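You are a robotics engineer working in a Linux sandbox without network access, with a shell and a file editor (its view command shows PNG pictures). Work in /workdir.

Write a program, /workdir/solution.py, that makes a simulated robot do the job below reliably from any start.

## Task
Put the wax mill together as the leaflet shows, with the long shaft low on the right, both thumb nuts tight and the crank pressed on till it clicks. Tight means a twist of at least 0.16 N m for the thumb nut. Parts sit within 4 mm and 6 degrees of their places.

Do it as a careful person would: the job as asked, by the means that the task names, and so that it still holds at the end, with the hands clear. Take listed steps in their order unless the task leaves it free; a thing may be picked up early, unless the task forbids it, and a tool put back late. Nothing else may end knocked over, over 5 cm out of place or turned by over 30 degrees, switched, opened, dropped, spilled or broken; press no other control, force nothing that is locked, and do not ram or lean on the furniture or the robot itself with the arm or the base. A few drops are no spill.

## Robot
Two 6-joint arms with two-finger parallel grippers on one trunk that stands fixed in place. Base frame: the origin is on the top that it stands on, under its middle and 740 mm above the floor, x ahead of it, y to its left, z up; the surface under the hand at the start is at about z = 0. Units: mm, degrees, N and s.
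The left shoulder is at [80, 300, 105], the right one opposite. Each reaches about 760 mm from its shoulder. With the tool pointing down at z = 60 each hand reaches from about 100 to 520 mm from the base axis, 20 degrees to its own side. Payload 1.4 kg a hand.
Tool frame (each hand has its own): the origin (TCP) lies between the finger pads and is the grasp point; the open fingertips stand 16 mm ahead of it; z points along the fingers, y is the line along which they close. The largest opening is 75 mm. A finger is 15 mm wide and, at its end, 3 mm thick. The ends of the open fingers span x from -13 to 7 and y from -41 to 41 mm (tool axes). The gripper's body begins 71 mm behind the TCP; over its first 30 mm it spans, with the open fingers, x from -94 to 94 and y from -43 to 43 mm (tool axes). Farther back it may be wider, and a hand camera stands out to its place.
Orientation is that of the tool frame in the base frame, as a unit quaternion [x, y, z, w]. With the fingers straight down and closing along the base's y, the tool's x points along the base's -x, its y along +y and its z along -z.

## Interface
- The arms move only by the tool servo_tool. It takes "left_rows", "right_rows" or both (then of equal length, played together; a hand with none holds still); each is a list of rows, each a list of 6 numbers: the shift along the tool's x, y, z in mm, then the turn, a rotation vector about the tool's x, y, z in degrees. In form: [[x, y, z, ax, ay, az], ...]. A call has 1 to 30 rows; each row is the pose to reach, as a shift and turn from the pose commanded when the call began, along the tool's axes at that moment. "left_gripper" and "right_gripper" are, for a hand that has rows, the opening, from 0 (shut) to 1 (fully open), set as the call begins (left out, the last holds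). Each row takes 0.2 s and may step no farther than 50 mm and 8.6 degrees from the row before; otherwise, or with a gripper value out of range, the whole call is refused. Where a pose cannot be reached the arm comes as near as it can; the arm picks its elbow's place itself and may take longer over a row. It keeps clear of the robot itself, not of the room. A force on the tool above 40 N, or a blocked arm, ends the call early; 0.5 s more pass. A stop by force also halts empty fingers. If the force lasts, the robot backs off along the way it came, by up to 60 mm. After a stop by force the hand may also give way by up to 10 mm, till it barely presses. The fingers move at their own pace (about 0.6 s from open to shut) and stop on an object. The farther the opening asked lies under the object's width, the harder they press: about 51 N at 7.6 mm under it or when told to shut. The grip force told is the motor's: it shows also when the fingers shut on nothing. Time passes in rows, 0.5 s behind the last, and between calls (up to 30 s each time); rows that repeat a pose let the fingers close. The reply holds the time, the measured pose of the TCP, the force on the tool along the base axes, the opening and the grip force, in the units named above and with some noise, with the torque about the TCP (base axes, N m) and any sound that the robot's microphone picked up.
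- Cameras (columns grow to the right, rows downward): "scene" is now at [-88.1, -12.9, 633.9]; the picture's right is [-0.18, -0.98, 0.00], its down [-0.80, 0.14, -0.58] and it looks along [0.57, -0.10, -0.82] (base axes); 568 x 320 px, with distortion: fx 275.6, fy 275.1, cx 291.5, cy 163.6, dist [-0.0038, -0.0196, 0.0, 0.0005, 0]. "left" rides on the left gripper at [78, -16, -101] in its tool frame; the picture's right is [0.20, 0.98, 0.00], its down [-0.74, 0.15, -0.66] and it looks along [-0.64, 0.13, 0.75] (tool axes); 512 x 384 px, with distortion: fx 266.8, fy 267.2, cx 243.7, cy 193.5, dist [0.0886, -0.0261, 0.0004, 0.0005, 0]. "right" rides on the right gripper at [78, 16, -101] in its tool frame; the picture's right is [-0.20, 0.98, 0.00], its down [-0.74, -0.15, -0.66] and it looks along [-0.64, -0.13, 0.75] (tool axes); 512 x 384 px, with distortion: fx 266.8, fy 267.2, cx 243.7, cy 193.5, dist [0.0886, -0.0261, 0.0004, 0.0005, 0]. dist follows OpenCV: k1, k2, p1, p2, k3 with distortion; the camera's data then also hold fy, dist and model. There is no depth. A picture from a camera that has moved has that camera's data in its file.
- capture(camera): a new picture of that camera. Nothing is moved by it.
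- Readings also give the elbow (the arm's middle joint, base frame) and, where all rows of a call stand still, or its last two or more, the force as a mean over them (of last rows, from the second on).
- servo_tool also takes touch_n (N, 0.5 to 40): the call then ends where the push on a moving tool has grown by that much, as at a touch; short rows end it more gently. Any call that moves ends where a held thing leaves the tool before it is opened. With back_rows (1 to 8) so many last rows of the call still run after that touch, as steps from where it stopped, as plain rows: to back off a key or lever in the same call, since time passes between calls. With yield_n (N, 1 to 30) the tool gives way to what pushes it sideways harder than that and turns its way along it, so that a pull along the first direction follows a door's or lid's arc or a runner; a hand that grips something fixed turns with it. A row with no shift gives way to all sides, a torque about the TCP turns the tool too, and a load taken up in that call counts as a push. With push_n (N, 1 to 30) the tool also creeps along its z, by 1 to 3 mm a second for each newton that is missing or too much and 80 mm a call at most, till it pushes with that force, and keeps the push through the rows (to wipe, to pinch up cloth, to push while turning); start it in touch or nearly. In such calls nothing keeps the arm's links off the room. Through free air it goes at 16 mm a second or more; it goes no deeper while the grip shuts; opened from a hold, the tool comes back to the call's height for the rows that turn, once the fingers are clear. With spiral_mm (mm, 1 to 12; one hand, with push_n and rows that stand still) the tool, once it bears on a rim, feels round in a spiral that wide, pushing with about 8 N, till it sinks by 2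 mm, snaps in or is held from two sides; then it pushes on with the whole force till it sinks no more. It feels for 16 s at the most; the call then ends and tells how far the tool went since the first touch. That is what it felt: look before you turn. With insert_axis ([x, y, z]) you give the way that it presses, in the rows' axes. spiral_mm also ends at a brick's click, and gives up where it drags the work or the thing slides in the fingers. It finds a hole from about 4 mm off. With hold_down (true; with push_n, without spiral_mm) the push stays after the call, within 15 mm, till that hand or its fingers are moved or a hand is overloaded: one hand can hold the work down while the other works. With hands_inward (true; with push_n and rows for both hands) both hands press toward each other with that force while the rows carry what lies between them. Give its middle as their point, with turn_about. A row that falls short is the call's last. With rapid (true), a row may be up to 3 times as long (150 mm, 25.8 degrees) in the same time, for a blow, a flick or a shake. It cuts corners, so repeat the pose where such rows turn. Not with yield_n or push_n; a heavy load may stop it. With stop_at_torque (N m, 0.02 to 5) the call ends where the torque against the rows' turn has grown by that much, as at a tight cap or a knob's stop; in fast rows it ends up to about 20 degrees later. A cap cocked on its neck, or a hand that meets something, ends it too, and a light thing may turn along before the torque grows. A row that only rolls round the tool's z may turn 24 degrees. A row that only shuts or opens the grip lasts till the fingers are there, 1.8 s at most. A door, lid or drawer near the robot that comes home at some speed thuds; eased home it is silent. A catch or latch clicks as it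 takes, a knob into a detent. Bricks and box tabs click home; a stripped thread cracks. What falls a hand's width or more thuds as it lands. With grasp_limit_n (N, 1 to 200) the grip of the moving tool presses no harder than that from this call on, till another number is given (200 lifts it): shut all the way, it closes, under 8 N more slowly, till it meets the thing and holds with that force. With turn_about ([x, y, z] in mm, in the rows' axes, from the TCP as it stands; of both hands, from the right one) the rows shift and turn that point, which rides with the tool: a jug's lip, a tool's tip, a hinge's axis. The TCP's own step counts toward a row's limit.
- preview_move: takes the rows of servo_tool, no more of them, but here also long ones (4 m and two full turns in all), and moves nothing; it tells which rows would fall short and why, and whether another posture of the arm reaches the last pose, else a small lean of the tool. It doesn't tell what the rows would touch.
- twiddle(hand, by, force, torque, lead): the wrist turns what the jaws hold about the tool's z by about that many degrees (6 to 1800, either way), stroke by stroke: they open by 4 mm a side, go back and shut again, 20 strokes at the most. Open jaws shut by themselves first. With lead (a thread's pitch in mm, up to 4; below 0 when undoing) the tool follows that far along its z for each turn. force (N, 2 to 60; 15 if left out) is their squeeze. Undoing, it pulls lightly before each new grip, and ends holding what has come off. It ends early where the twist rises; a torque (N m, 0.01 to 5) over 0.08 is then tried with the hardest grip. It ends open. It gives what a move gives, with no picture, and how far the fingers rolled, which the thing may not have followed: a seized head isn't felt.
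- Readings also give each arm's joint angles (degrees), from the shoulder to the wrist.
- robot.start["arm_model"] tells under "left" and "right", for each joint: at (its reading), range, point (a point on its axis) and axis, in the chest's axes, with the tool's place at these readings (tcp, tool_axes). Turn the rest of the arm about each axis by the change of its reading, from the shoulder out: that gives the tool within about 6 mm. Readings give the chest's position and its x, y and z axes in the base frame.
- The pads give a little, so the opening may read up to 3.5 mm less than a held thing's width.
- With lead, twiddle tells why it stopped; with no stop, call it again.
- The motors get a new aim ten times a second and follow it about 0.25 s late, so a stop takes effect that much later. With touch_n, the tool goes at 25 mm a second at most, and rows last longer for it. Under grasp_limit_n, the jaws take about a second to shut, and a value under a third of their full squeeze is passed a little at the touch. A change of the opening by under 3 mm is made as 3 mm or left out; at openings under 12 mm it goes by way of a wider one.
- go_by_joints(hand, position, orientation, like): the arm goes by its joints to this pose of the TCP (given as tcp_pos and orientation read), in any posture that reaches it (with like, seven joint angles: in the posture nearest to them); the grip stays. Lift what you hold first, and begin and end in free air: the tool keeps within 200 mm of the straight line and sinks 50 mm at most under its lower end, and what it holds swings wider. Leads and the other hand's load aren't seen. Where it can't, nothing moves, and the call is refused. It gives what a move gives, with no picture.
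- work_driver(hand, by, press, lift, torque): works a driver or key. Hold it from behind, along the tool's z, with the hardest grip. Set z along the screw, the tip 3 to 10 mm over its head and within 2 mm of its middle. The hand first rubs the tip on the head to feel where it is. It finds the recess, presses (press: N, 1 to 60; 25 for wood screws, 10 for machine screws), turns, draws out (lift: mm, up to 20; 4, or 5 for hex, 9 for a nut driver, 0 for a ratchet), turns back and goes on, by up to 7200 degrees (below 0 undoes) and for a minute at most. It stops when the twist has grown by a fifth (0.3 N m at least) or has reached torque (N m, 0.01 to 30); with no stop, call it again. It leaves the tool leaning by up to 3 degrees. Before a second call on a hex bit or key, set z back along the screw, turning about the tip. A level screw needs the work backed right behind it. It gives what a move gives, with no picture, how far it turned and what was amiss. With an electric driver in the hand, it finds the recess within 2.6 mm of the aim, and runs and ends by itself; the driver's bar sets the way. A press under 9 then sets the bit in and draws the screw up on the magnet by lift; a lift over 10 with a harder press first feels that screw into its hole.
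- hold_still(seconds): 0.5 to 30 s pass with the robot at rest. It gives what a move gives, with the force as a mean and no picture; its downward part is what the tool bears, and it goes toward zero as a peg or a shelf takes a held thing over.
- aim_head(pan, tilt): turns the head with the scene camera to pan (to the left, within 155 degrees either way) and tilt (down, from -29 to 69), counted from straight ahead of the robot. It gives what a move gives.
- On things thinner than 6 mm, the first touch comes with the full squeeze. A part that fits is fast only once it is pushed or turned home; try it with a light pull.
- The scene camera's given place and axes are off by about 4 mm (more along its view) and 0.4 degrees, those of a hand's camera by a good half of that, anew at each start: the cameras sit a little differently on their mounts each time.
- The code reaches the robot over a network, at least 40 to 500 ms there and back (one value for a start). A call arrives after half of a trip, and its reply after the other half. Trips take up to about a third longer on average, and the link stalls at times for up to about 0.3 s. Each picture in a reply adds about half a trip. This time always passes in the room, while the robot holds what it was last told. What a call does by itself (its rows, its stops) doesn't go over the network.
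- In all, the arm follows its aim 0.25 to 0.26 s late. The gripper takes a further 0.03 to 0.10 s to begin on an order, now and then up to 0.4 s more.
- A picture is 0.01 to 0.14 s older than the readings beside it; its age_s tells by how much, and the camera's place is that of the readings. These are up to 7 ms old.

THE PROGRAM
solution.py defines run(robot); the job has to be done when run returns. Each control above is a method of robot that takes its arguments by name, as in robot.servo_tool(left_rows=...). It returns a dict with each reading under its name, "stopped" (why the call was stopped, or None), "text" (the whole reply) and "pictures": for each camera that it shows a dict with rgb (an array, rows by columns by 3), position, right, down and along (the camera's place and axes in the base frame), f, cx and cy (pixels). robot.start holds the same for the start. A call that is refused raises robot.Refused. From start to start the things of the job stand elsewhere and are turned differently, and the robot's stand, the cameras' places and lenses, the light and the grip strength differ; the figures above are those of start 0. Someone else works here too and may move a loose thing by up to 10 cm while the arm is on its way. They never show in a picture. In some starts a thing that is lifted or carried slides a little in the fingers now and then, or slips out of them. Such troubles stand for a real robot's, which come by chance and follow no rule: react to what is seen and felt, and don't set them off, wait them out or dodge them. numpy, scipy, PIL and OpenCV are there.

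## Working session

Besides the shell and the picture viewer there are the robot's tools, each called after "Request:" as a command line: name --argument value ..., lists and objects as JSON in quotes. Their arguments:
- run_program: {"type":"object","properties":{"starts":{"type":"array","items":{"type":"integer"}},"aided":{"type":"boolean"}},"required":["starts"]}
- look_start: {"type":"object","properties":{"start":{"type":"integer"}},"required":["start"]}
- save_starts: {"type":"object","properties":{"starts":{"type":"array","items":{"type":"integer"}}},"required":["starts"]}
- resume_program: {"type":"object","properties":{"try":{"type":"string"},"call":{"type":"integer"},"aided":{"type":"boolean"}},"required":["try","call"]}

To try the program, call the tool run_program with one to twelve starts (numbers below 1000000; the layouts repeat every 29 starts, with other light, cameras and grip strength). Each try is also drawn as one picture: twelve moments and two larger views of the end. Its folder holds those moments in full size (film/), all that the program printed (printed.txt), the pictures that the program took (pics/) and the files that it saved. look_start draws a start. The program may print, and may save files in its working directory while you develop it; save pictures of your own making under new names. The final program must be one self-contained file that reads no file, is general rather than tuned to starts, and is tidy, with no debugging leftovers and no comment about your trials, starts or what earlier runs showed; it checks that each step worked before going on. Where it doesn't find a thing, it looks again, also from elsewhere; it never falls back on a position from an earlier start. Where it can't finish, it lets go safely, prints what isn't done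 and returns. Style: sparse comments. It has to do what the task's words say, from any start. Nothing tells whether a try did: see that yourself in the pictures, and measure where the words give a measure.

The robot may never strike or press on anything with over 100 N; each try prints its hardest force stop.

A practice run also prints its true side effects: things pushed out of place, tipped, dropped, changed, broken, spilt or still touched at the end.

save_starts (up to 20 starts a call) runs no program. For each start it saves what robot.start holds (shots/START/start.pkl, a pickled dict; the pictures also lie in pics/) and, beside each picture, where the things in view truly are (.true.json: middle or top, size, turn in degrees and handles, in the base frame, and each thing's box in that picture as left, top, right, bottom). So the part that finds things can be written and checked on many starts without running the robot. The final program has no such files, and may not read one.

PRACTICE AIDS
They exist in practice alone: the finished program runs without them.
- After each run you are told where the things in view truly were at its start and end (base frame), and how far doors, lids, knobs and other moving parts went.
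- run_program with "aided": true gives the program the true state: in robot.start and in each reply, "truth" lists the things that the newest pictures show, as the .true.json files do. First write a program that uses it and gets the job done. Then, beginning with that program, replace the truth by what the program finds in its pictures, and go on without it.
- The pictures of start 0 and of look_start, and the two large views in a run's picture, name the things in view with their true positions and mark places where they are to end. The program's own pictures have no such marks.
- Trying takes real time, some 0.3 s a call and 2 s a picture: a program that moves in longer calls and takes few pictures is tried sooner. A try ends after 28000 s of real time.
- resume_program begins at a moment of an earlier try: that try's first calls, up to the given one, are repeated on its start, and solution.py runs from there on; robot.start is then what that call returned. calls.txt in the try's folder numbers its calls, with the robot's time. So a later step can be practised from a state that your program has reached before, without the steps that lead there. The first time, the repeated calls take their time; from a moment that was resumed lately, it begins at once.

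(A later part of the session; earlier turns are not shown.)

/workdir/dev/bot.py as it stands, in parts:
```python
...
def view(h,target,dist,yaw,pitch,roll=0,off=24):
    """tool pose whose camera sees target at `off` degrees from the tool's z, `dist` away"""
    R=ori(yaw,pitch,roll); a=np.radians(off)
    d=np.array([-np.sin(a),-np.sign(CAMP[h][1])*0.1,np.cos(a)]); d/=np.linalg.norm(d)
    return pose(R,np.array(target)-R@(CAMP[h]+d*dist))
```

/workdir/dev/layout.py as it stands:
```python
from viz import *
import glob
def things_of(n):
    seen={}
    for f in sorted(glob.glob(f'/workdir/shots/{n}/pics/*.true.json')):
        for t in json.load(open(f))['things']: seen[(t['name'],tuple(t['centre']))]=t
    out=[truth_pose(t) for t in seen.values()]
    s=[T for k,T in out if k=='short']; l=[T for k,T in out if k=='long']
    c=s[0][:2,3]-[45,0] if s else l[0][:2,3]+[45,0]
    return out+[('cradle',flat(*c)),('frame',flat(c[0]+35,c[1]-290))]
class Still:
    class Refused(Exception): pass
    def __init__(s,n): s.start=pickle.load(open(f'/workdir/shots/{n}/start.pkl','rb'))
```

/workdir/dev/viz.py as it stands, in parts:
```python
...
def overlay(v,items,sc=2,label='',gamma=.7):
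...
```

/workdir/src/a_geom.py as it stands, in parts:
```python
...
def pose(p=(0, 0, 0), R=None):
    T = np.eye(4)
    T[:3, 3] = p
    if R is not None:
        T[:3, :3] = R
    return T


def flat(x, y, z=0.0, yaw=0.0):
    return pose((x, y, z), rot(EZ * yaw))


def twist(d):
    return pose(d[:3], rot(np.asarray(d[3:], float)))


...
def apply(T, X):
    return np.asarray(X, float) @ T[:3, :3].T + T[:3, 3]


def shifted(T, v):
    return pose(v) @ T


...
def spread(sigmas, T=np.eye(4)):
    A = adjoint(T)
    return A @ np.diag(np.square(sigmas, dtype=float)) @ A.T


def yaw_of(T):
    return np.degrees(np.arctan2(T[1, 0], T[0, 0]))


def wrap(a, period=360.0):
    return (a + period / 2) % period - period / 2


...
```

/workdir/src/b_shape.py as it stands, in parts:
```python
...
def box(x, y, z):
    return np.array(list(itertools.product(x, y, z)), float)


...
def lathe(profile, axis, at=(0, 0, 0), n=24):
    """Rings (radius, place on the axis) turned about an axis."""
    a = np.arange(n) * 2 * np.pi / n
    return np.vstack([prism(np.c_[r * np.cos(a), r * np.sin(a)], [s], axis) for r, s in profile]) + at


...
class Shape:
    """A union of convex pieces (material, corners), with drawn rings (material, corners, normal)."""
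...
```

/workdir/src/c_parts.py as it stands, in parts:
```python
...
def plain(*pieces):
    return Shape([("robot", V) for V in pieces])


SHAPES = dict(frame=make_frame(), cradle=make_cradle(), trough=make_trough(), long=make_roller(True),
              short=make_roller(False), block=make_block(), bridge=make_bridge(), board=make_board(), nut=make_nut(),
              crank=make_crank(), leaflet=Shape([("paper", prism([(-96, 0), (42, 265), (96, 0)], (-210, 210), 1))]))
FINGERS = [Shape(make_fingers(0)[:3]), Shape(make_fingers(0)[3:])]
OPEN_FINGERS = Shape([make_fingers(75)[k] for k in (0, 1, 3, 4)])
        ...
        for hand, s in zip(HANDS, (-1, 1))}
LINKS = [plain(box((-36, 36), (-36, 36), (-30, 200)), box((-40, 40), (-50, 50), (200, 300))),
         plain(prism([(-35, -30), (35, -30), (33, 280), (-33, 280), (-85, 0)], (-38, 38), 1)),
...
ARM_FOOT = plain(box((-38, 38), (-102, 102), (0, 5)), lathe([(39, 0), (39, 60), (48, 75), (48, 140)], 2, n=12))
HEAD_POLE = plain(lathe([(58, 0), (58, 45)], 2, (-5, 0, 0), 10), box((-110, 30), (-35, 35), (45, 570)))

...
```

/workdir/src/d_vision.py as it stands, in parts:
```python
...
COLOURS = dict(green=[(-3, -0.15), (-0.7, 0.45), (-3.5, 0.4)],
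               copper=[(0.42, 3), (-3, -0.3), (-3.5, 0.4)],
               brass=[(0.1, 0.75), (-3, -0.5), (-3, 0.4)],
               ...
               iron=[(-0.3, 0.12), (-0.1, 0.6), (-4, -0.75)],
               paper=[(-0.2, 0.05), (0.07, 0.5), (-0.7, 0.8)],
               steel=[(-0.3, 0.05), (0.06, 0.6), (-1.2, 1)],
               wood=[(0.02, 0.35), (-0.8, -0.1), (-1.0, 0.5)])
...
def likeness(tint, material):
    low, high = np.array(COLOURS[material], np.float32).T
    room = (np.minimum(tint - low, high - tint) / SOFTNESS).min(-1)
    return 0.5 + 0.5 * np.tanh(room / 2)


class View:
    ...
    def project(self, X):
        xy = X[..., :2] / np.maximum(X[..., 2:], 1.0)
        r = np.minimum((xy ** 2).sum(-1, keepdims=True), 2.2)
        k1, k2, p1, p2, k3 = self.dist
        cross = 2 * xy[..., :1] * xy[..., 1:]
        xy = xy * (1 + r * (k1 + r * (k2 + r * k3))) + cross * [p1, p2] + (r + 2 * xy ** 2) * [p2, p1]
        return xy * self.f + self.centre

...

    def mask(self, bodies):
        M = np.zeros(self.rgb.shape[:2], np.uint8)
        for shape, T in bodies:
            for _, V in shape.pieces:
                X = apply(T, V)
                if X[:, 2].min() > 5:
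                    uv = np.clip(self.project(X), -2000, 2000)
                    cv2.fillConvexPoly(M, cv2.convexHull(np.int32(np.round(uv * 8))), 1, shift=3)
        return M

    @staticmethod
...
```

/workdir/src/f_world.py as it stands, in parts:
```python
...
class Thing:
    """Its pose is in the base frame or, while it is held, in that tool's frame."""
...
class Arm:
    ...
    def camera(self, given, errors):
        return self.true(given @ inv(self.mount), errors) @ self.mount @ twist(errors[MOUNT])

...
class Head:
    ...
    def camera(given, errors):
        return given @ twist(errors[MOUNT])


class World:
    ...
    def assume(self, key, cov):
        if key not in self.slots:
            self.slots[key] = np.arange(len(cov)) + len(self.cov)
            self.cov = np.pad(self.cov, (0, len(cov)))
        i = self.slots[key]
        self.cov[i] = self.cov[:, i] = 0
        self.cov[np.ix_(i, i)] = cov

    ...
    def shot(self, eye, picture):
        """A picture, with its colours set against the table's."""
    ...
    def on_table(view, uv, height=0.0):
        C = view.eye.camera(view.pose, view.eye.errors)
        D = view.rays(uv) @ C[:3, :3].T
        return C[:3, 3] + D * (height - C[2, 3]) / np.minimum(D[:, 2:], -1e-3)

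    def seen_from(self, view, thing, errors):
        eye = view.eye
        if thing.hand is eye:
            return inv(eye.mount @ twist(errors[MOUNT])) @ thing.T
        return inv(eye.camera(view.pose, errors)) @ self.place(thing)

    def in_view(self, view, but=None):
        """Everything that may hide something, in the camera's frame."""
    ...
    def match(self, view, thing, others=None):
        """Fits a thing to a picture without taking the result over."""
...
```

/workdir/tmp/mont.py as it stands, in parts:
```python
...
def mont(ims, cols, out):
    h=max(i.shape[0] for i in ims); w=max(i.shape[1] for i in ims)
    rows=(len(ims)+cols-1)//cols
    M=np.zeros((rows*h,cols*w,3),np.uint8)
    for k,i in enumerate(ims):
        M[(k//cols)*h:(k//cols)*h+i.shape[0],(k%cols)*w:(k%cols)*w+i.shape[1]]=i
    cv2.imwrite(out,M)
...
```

```bash
cd /workdir && python3 - <<'E'
s=open('src/c_parts.py').read()
s=s.replace('''FINGERS = [Shape''','''IN_CRADLE = dict(long=pose((-45, 0, 30)), short=pose((45, 0, 30)))
SHAPES["rack"] = Shape(SHAPES["cradle"].pieces + [(name, apply(T, V)) for kind, T in IN_CRADLE.items()
                                                  for name, V in SHAPES[kind].pieces])
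FINGERS = [Shape''',1)
open('src/c_parts.py','w').write(s)
s=open('src/d_vision.py').read()
s=s.replace('''    def mask(self, bodies):
        M = np.zeros(self.rgb.shape[:2], np.uint8)
        for shape, T in bodies:
            for _, V in shape.pieces:
                X = apply(T, V)
                if X[:, 2].min() > 5:
                    uv = np.clip(self.project(X), -2000, 2000)
                    cv2.fillConvexPoly(M, cv2.convexHull(np.int32(np.round(uv * 8))), 1, shift=3)
        return M
''','''    def mask(self, bodies, materials=()):
        """Zero where none of the bodies is; else one, or the number of the listed material."""
        M = np.zeros(self.rgb.shape[:2], np.uint8)
        for shape, T in bodies:
            X = apply(T, shape.corners)
            uv, first = np.int32(np.round(np.clip(self.project(X), -2000, 2000) * 8)), 0
            for name, V in shape.pieces:
                own = slice(first, first + len(V))
                first += len(V)
                if X[own, 2].min() > 5 and (name in materials or not materials):
                    value = materials.index(name) + 1 if materials else 1
                    cv2.fillConvexPoly(M, cv2.convexHull(uv[own]), value, shift=3)
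        return M
''')
open('src/d_vision.py','w').write(s)
E
cat > src/i_find.py <<'E'
from h_plan import *


# ---------------------------------------------------------------- finding things

# For each kind: its colours, the first of them telling most, and the turns on the table worth trying.
LOOKS = dict(frame=(("green",), range(-30, 31, 15)), rack=(("steel", "wood"), range(-30, 31, 15)),
             leaflet=(("paper",), range(-18, 19, 6)), trough=(("copper",), range(0, 180, 15)),
             bridge=(("red",), range(0, 180, 15)), board=(("brown",), range(0, 180, 12)),
             block=(("brass",), range(0, 180, 15)), crank=(("iron", "wood"), range(0, 360, 15)),
             nut=(("iron",), [0]), long=(("steel",), range(0, 360, 15)), short=(("steel",), range(0, 180, 15)))
TABLE_LOW, TABLE_HIGH = np.array([[-160, -680], [740, 580]])


class Finder(Planner):
    def sightings(self, view, kind, but=None):
        """Poses on the table whose silhouettes cover patches of a kind's colour, with how well they do."""
        shape, (colours, yaws) = SHAPES[kind], LOOKS[kind]
        if not hasattr(view, "table"):
            X = self.on_table(view, np.stack(np.meshgrid(*(np.arange(2, n, 4) for n in view.size)), -1).reshape(-1, 2))
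            table = np.uint8(((X[:, :2] > TABLE_LOW) & (X[:, :2] < TABLE_HIGH)).all(1)).reshape(view.size[1] // 4, -1)
            view.table = cv2.resize(table, view.size, interpolation=cv2.INTER_NEAREST)
        clear = (view.table > 0) & (cv2.dilate(view.mask(self.in_view(view, but)), np.ones((5, 5))) == 0)
        likes = [np.float32(likeness(view.tint, colour) * clear) for colour in colours]
        C = inv(view.eye.camera(view.pose, view.eye.errors))
        middle, rest = (shape.low + shape.high) / 2, -shape.low[2]
        level = min(middle[2] + rest, 50)
        patches = cv2.morphologyEx(np.uint8(likes[0] > 0.5), cv2.MORPH_OPEN, np.ones((2, 2)))
        joined = cv2.dilate(patches, np.ones((21, 21) if kind in ("rack", "leaflet") else (3, 3)))
        _, labels, stats, centres = cv2.connectedComponentsWithStats(joined)
        found = []
        for k in np.argsort(-stats[1:, 4])[:12] + 1:
            patch, at = (labels == k) & (patches > 0), self.on_table(view, [centres[k]], level)[0]
            area = np.count_nonzero(view.mask([(shape, C @ flat(*(at - middle)[:2], rest))], colours[:1]))
            if not 0.15 * area < patch.sum() < 3 * area:
                continue
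            tried = []
            for yaw in yaws:
                T = flat(*(at - rot(EZ * yaw) @ middle)[:2], rest, yaw)
                for slide in (0.5, 0.1):
                    M = view.mask([(shape, C @ T)], colours)
                    x, y, w, h = cv2.boundingRect(M)
                    if not w:
                        break
                    r = int(slide * max(w, h)) + 2
                    score = sum(cv2.matchTemplate(cut(2 * like - clear, x - r, y - r, w + 2 * r, h + 2 * r),
                                                  np.float32(M[y:y + h, x:x + w] == j + 1), cv2.TM_CCORR)
                                for j, like in enumerate(likes))
                    uv = view.project(apply(C, [*apply(T, middle)[:2], level]))
                    ends = self.on_table(view, [uv, uv + cv2.minMaxLoc(score)[3] - r], level)
                    T = shifted(T, ends[1] - ends[0])
                M = view.mask([(shape, C @ T)], colours)
                hit = sum(like[M == j + 1].sum() for j, like in enumerate(likes))
                whole = np.count_nonzero(M) - 0.7 * np.count_nonzero(M[~clear]) + np.count_nonzero(patch & (M == 0))
                tried.append((hit / max(whole, 1), T))
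            found.append(sorted(tried, key=lambda t: -t[0]))
        return sorted(found, key=lambda tried: -tried[0][0])

    def spot(self, view, kind, but=None, least=0.4):
        """Where a picture shows things of a kind that are not yet known, with a score for each."""
        found, others = [], self.in_view(view, but)
        for tried in self.sightings(view, kind, but)[:4]:
            best = (0, None)
            for cover, T in tried[:12 if kind == "block" and view.eye is not self.head else 3]:
                if cover > max(least, 0.8 * tried[0][0]):
                    self.trial.kind, self.trial.shape, self.trial.T = kind, SHAPES[kind], T
                    self.assume(self.trial, spread([3, 3, 0.1, 0.1, 0.1, 6]))
                    m = self.match(view, self.trial, others)
                    T = T @ twist(m["d"])
                    best = max(best, (cover * m["share"], flat(*T[:2, 3], -SHAPES[kind].low[2], yaw_of(T))),
                               key=lambda b: b[0])
            if best[0] > 0:
                found.append((*best, tried[0][0]))
        return sorted(found, key=lambda f: -f[0])

    def __init__(self, robot):
        super().__init__(robot)
        self.trial = Thing("nut", np.eye(4))


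def cut(image, x, y, w, h):
    return cv2.warpAffine(image, np.float32([[1, 0, -x], [0, 1, -y]]), (w, h), flags=cv2.INTER_NEAREST)
E
cat > tmp/t3.py <<'E'
from layout import *
from i_find import *
PER=dict(nut=1e-3,block=90,crank=360,frame=360,rack=360,leaflet=360)
ims=[]
for n in eval(sys.argv[1]):
    R=Still(n); W=Finder(R); truth=things_of(n); truth+=[('rack',T) for k,T in truth if k=='cradle']
    v=W.shot(W.head,R.start['pictures']['scene']); s='%2d'%n; t0=time.time()
    for kind,cnt in [('frame',1),('rack',1),('leaflet',1),('trough',1),('bridge',1),('board',1),('block',2),('crank',1),('nut',2)]:
        f=W.spot(v,kind,least=.25); s+=' | '+kind[:3]+'(%d)'%sum(k==kind for k,T in truth)
        for j,(sc,T,cov) in enumerate(f):
            e=min([(norm(T[:2,3]-U[:2,3]),wrap(yaw_of(T)-yaw_of(U),PER.get(kind,180))) for k,U in truth if k==kind]+[(999,0)])
            s+=' %d/%d'%(100*sc,100*cov)+(':%d,%d'%(e[0],e[1]) if e[0]<25 else ':X')
            if j<cnt and sc>.15: W.lay(Thing(kind,T),T,3,3)
    print(s,'%.1fs'%(time.time()-t0))
    ims.append(overlay(v,[(t.shape,W.seen_from(v,t,W.head.errors),W.in_view(v,t)) for t in W.things],1.6,str(n),1))
mont(ims,2,'tmp/a.png')
E
./py tmp/t3.py "range(20)"
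```

```text
 0 | fra(1) | rac(1) | lea(1) | tro(1) | bri(1) 66/82:3,0 | boa(1) | blo(2) | cra(1) 31/59:3,1 14/33:X | nut(1) 37/72:X 14/41:X 0.5s
 1 | fra(1) | rac(1) 15/26:20,0 | lea(1) | tro(1) | bri(1) | boa(1) 19/47:X | blo(2) | cra(1) | nut(1) 11/37:1,0 0.3s
 2 | fra(1) | rac(1) | lea(1) 7/37:X | tro(1) | bri(1) 31/35:2,-4 | boa(1) 8/26:X | blo(1) | cra(1) 25/35:X | nut(1) 0.5s
 3 | fra(1) | rac(1) | lea(1) | tro(1) | bri(1) | boa(1) | blo(2) | cra(1) | nut(1) 31/40:3,0 23/43:X 0.2s
 4 | fra(1) | rac(1) | lea(1) 7/37:X | tro(1) | bri(1) | boa(1) 34/70:X | blo(2) | cra(1) 45/65:6,0 29/35:X 3/33:X | nut(1) 60/66:5,0 11/48:X 5/45:X 4/43:X 0.7s
 5 | fra(1) | rac(1) 36/48:2,0 | lea(1) | tro(1) 60/75:3,3 | bri(1) | boa(1) | blo(2) | cra(1) 2/32:X | nut(2) 0/26:X 0.6s
 6 | fra(1) 37/49:2,0 | rac(1) 13/39:X 12/36:X | lea(1) | tro(1) | bri(1) 40/50:1,-1 | boa(1) | blo(2) 38/55:2,6 | cra(1) 45/64:2,1 12/36:X | nut(1) 45/69:1,0 11/32:X 0.9s
 7 | fra(1) | rac(1) 19/41:X | lea(1) 12/41:X | tro(1) | bri(1) | boa(1) | blo(2) 27/37:9,13 | cra(1) 12/33:X | nut(1) 7/32:X 3/27:X 0.6s
 8 | fra(1) | rac(1) 34/41:X | lea(1) 26/50:X 8/33:X | tro(1) | bri(1) 53/69:6,0 | boa(1) | blo(2) | cra(1) 31/51:13,2 19/32:X 10/41:X | nut(2) 36/55:5,0 11/49:X 1.0s
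 9 | fra(1) | rac(1) 7/30:X | lea(1) | tro(1) | bri(1) | boa(1) | blo(2) | cra(1) 35/59:8,0 22/28:X 14/29:X | nut(2) 50/61:X 39/60:7,0 0.5s
10 | fra(1) | rac(1) 23/43:X | lea(1) | tro(1) | bri(1) | boa(1) | blo(2) | cra(1) | nut(2) 0.3s
11 | fra(1) | rac(1) | lea(1) | tro(1) | bri(1) | boa(1) 14/38:X | blo(2) | cra(1) | nut(2) 1/28:X 0.3s
12 | fra(1) | rac(1) | lea(1) | tro(1) | bri(1) | boa(1) | blo(2) | cra(1) 6/30:X 5/30:X | nut(2) 4/25:X 0.3s
13 | fra(1) | rac(1) | lea(1) | tro(1) | bri(1) 36/38:7,1 | boa(1) 37/64:X | blo(2) | cra(1) 5/57:X 4/46:X 4/42:X 3/32:X | nut(1) 3/42:X 0.8s
14 | fra(1) 39/53:2,0 | rac(1) | lea(1) | tro(1) | bri(1) | boa(1) 56/62:2,0 | blo(2) 13/37:X | cra(1) | nut(2) 0.5s
15 | fra(1) | rac(1) 17/34:X | lea(1) | tro(1) | bri(1) 53/65:3,-2 | boa(1) 10/27:X | blo(2) | cra(1) 12/31:X | nut(1) 35/59:7,0 0.6s
16 | fra(1) 10/34:X | rac(1) | lea(1) | tro(1) | bri(1) 57/71:5,0 | boa(1) | blo(2) 34/63:1,19 | cra(1) 17/34:X 11/34:X | nut(2) 46/70:2,0 27/45:X 0.7s
17 | fra(1) 57/75:4,0 | rac(1) 14/35:X | lea(1) | tro(1) | bri(1) 52/67:7,0 | boa(1) 56/72:6,0 56/71:6,0 | blo(2) 44/64:4,16 31/51:1,-1 | cra(1) 24/45:2,10 8/32:X | nut(1) 20/52:3,0 1.1s
18 | fra(1) | rac(1) | lea(1) | tro(1) | bri(1) | boa(1) 30/64:X | blo(2) 55/60:6,-2 | cra(1) | nut(2) 16/36:X 0.3s
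19 | fra(1) | rac(1) 0/32:X | lea(1) 40/59:X 6/47:X | tro(1) | bri(1) 55/62:11,0 | boa(1) | blo(2) 40/52:10,-8 | cra(1) 8/25:X 8/54:X 5/26:X | nut(2) 27/49:9,0 12/43:X 12/35:X 6/44:X 0.8s
```

```bash
cd /workdir && cat > tmp/t4.py <<'E'
from layout import *
from i_find import *
ims=[]
PAL=dict(green=(0,255,0),copper=(0,120,255),brass=(0,255,255),red=(0,0,255),brown=(128,0,128),iron=(255,0,0),paper=(255,255,255),wood=(100,200,200))
for n in eval(sys.argv[1]):
    R=Still(n); W=Finder(R); v=W.shot(W.head,R.start['pictures']['scene']); print(W.white)
    im=v.rgb[:,:,::-1].astype(np.uint8).copy(); M=v.mask(W.in_view(v)); im[M>0,0]=200
    c=np.zeros_like(im)
    for k,col in PAL.items(): c[likeness(v.tint,k)>.5]=col
    ims+=[cv2.resize(i,None,fx=1.6,fy=1.6,interpolation=0) for i in(im,c)]
mont(ims,2,'tmp/a.png')
E
./py tmp/t4.py "[0,11,3]"
```

```text
{<f_world.Head object at 0x7fa755f086e0>: array([ 0.14, -0.19,  4.9 ], dtype=float32)}
{<f_world.Head object at 0x7fa758543ed0>: array([ 0.05, -0.09,  5.29], dtype=float32)}
{<f_world.Head object at 0x7fa755f48190>: array([ 0.03, -0.15,  4.97], dtype=float32)}
```

View /workdir/tmp/a.png

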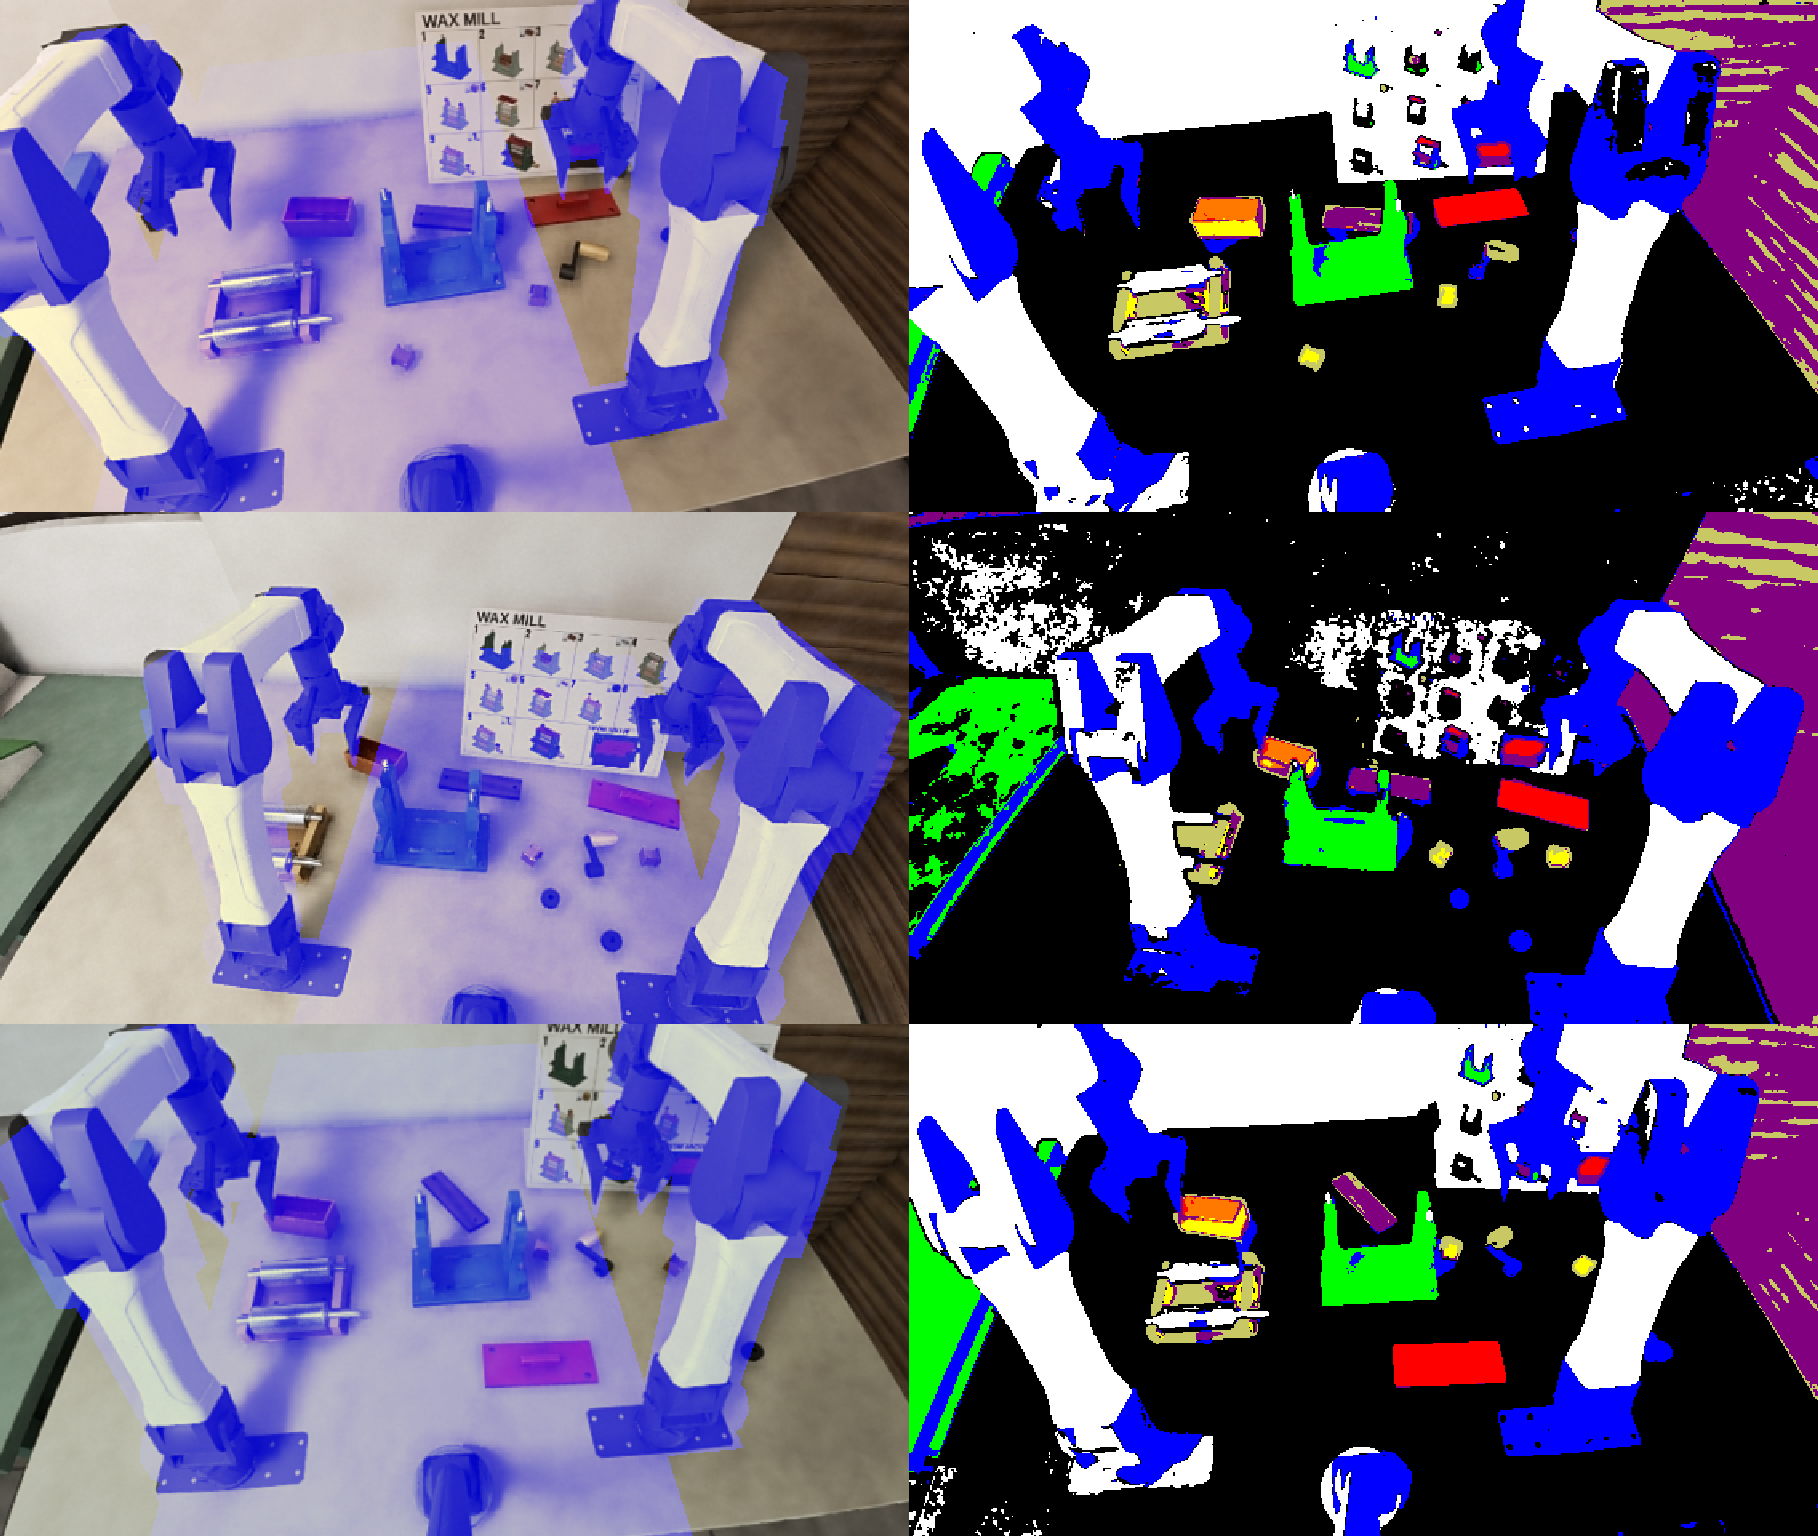

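```bash
cd /workdir && python3 - <<'E'
s=open('src/c_parts.py').read()
s=s.replace("HEAD_POLE = plain(lathe([(58, 0), (58, 45)], 2, (-5, 0, 0), 10), box((-110, 30), (-35, 35), (45, 570)))","HEAD_POLE = plain(lathe([(58, 0), (58, 30)], 2, n=10), np.r_[box((-40, 40), (-40, 40), [30]), box((-190, -115), (-30, 30), [520])])")
s=s.replace("box((-40, 40), (-50, 50), (200, 300))","box((-45, 45), (-54, 54), (190, 305))")
open('src/c_parts.py','w').write(s)
s=open('src/d_vision.py').read()
s=s.replace("paper=[(-0.2, 0.05), (0.07, 0.5)","paper=[(-0.25, 0.1), (0.04, 0.5)").replace("steel=[(-0.3, 0.05), (0.06, 0.6)","steel=[(-0.3, 0.08), (0.04, 0.6)").replace("copper=[(0.42, 3), (-3, -0.3)","copper=[(0.35, 3), (-3, -0.3)")
open('src/d_vision.py','w').write(s)
E
./py tmp/t3.py "range(20)"
```

```text
 0 | fra(1) 65/88:5,0 | rac(1) 47/60:6,0 16/39:X 11/35:X 0/26:X | lea(1) | tro(1) 59/80:6,0 | bri(1) 67/82:3,0 | boa(1) 58/72:4,0 | blo(2) 42/59:3,0 39/57:5,2 | cra(1) 30/60:3,1 17/68:X 11/38:X 2/36:X | nut(1) 18/51:X 16/63:X 13/35:X 7/41:X 2.2s
 1 | fra(1) 67/85:0,0 | rac(1) 43/56:3,0 22/41:X | lea(1) 7/41:X | tro(1) 58/75:2,0 | bri(1) 67/82:2,0 | boa(1) 73/86:0,0 19/46:X | blo(2) 49/64:2,-3 | cra(1) 33/62:2,0 14/44:X 11/34:X 7/33:X | nut(1) 25/50:1,0 15/45:X 13/39:X 11/44:X 2.1s
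 2 | fra(1) 60/83:3,0 | rac(1) 38/57:4,0 12/25:X 0/26:X | lea(1) 26/40:3,0 11/43:X 8/45:X | tro(1) | bri(1) 60/79:1,0 | boa(1) 68/78:3,0 | blo(1) 24/49:3,9 | cra(1) 36/58:1,1 17/35:X 11/34:X 10/50:X | nut(1) 42/58:2,0 9/43:X 3/28:X 2/34:X 2.2s
 3 | fra(1) 64/89:5,0 | rac(1) 41/55:5,0 16/44:X | lea(1) 7/43:X | tro(1) 62/78:12,0 | bri(1) 75/89:5,0 | boa(1) 73/85:8,0 | blo(2) 44/58:4,-5 | cra(1) 45/66:5,2 21/55:X 20/50:X 12/51:X | nut(1) 19/55:X 13/55:X 10/51:X 1.8s
 4 | fra(1) 66/85:5,0 | rac(1) 34/45:4,0 | lea(1) | tro(1) 59/79:9,-1 | bri(1) | boa(1) 56/73:9,0 38/74:X | blo(2) 38/56:7,0 17/51:8,30 | cra(1) 40/69:7,0 27/35:X 10/36:X 9/32:X | nut(1) 55/64:5,0 6/34:X 1/39:X 1/34:X 1.6s
 5 | fra(1) 58/86:1,0 | rac(1) 44/59:2,0 11/29:X | lea(1) 20/34:3,0 7/44:X | tro(1) 58/73:3,3 | bri(1) 55/85:0,0 | boa(1) 57/74:1,0 | blo(2) 39/66:1,4 36/61:0,9 | cra(1) 34/71:2,3 26/52:X 13/35:X 3/28:X | nut(2) 39/64:1,0 24/37:2,0 23/52:X 0/34:X 2.3s
 6 | fra(1) 67/90:3,0 | rac(1) 25/34:3,0 21/38:X 15/40:X 13/27:X | lea(1) | tro(1) 60/80:8,0 | bri(1) | boa(1) 75/83:3,0 | blo(2) 39/54:2,7 | cra(1) 41/62:2,1 13/50:X 8/25:X 6/35:X | nut(1) 34/63:1,0 20/33:X 9/30:X 9/50:X 1.5s
 7 | fra(1) 58/84:2,0 | rac(1) 48/59:6,0 17/38:X 14/38:X | lea(1) 30/49:X 8/46:X | tro(1) 63/78:5,0 | bri(1) 67/81:4,0 | boa(1) 49/67:6,0 | blo(2) 43/60:8,-13 34/45:1,1 | cra(1) 45/69:3,1 13/34:X 11/42:X 7/33:X | nut(1) 22/46:5,0 15/44:X 15/48:X 10/50:X 2.3s
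 8 | fra(1) 54/78:5,0 | rac(1) 43/56:4,0 18/35:X | lea(1) 8/40:X 8/42:X | tro(1) 58/77:6,0 | bri(1) 52/61:7,1 | boa(1) 59/75:7,0 | blo(2) 40/59:7,4 25/49:12,4 | cra(1) 38/64:12,2 10/48:X 8/38:X 6/42:X | nut(2) 24/48:6,0 19/47:X 15/44:X 5/43:X 2.2s
 9 | fra(1) 66/89:6,0 | rac(1) 46/55:3,0 24/47:X | lea(1) 6/36:X | tro(1) 62/77:6,1 | bri(1) | boa(1) 63/77:6,0 | blo(2) 42/57:5,-3 41/51:8,15 | cra(1) 36/61:7,2 14/29:X 5/30:X | nut(2) 49/61:X 6/32:X 1/32:X 1.5s
10 | fra(1) 59/83:2,0 | rac(1) 46/59:8,0 12/35:X 11/29:X | lea(1) 26/33:1,0 17/56:X | tro(1) 49/63:3,-1 | bri(1) 77/89:3,0 | boa(1) 67/76:3,0 14/39:X | blo(2) 50/65:3,6 | cra(1) 45/71:2,1 16/34:X 14/32:X 3/28:X | nut(2) 35/57:4,0 7/32:X 2/29:X 1/32:X 2.5s
11 | fra(1) 67/88:2,0 | rac(1) | lea(1) 32/42:4,0 2/35:X | tro(1) 40/60:4,-3 | bri(1) 74/86:2,0 | boa(1) 58/73:2,0 58/73:3,0 14/38:X | blo(2) 47/61:3,11 37/53:2,5 | cra(1) 49/68:2,1 13/33:X 10/34:X 8/30:X | nut(2) 70/75:2,0 60/69:2,0 5/27:X 1.7s
12 | fra(1) 56/84:6,0 | rac(1) 26/34:5,0 | lea(1) 38/43:8,0 29/41:X 5/46:X | tro(1) 45/65:6,-2 | bri(1) 63/84:10,0 | boa(1) 50/68:6,0 | blo(2) 38/59:5,1 36/54:8,-6 | cra(1) 34/63:16,2 12/40:X 11/32:X 10/51:X | nut(2) 70/80:8,0 29/48:8,0 13/51:X 11/55:X 2.2s
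13 | fra(1) 61/82:6,0 | rac(1) | lea(1) 9/38:X | tro(1) 68/84:5,0 | bri(1) 74/82:4,0 | boa(1) 67/78:5,0 50/83:X 11/38:X 11/36:X | blo(2) 45/59:6,-2 44/58:5,2 34/60:X 18/42:X | cra(1) 30/59:5,2 19/58:X 16/57:X | nut(1) 11/37:X 7/29:X 1.7s
14 | fra(1) 64/85:3,0 | rac(1) 8/25:X | lea(1) 29/37:5,0 13/41:X | tro(1) | bri(1) 65/83:5,0 | boa(1) 71/79:3,0 51/81:X | blo(2) 52/61:4,10 34/56:4,-4 | cra(1) 40/60:4,1 15/36:X 7/36:X | nut(2) 50/68:4,0 49/69:4,0 1.5s
15 | fra(1) 66/88:9,0 | rac(1) 49/62:8,0 17/35:X 3/26:X 0/26:X | lea(1) 29/37:13,0 8/40:X | tro(1) 53/72:12,0 | bri(1) 65/84:5,0 | boa(1) 73/81:9,0 11/29:X | blo(2) 40/53:8,-3 37/55:8,-6 | cra(1) 42/63:8,0 12/34:X | nut(1) 35/61:7,0 2.1s
16 | fra(1) 70/89:1,0 8/33:X | rac(1) 17/39:X | lea(1) 12/39:X | tro(1) 64/83:2,1 | bri(1) 57/65:5,0 | boa(1) 60/73:2,0 9/37:X | blo(2) 41/57:1,0 34/62:1,19 9/27:X | cra(1) 19/50:X 17/34:X 11/33:X | nut(2) 40/67:2,0 35/59:2,0 29/45:X 2.0s
17 | fra(1) 61/87:2,0 | rac(1) 23/28:1,0 16/35:X | lea(1) | tro(1) 29/57:4,1 | bri(1) 49/62:12,2 | boa(1) 58/74:6,0 57/71:6,0 | blo(2) 52/66:4,-5 34/53:1,-1 | cra(1) 24/49:3,11 | nut(1) 16/37:X 12/43:3,0 1.5s
18 | fra(1) 72/91:3,0 | rac(1) 54/62:8,0 14/33:X | lea(1) 32/37:2,0 10/35:X | tro(1) 54/70:5,0 | bri(1) 68/87:7,0 | boa(1) 73/81:3,0 29/64:X | blo(2) 52/58:6,-2 42/59:4,5 | cra(1) 51/68:6,1 11/37:X | nut(2) 49/73:4,0 18/32:X 2.0s
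19 | fra(1) 55/81:9,0 | rac(1) 17/48:X | lea(1) 37/55:X 8/41:X | tro(1) 63/81:15,0 | bri(1) 69/79:10,0 | boa(1) 66/79:10,0 11/35:X 11/46:X | blo(2) 42/53:11,0 29/53:10,-4 12/34:X | cra(1) 30/56:9,4 19/60:X 17/56:X 17/59:X | nut(2) 20/45:9,0 14/55:X 14/40:X 6/38:X 2.5s
```

```bash
cd /workdir; ls; ls src dev tmp runs; wc -l src/*.py
```

```text
dev
pics
py
runs
shots
solution.py
src
start0
tmp
dev:
__pycache__
bot.py
dims.py
fake.py
kfit.py
kin.py
layout.py
par.py
viz.py

runs:
002_start1
003_start2
004_start2
005_start2
006_start2
007_start2
008_start2
008_start5

src:
a_geom.py
b_shape.py
c_parts.py
d_vision.py
e_arm.py
f_world.py
g_motion.py
h_plan.py
i_find.py

tmp:
a.png
b.png
crop.py
frame.pkl
log.pkl
m.py
mont.py
o1.txt
o2.txt
pairs.pkl
parts.pkl
rect.py
t.py
t2.py
t3.py
t4.py
tri.py
   95 src/a_geom.py
  100 src/b_shape.py
  109 src/c_parts.py
  202 src/d_vision.py
   53 src/e_arm.py
  190 src/f_world.py
  161 src/g_motion.py
  201 src/h_plan.py
   82 src/i_find.py
 1193 total
```

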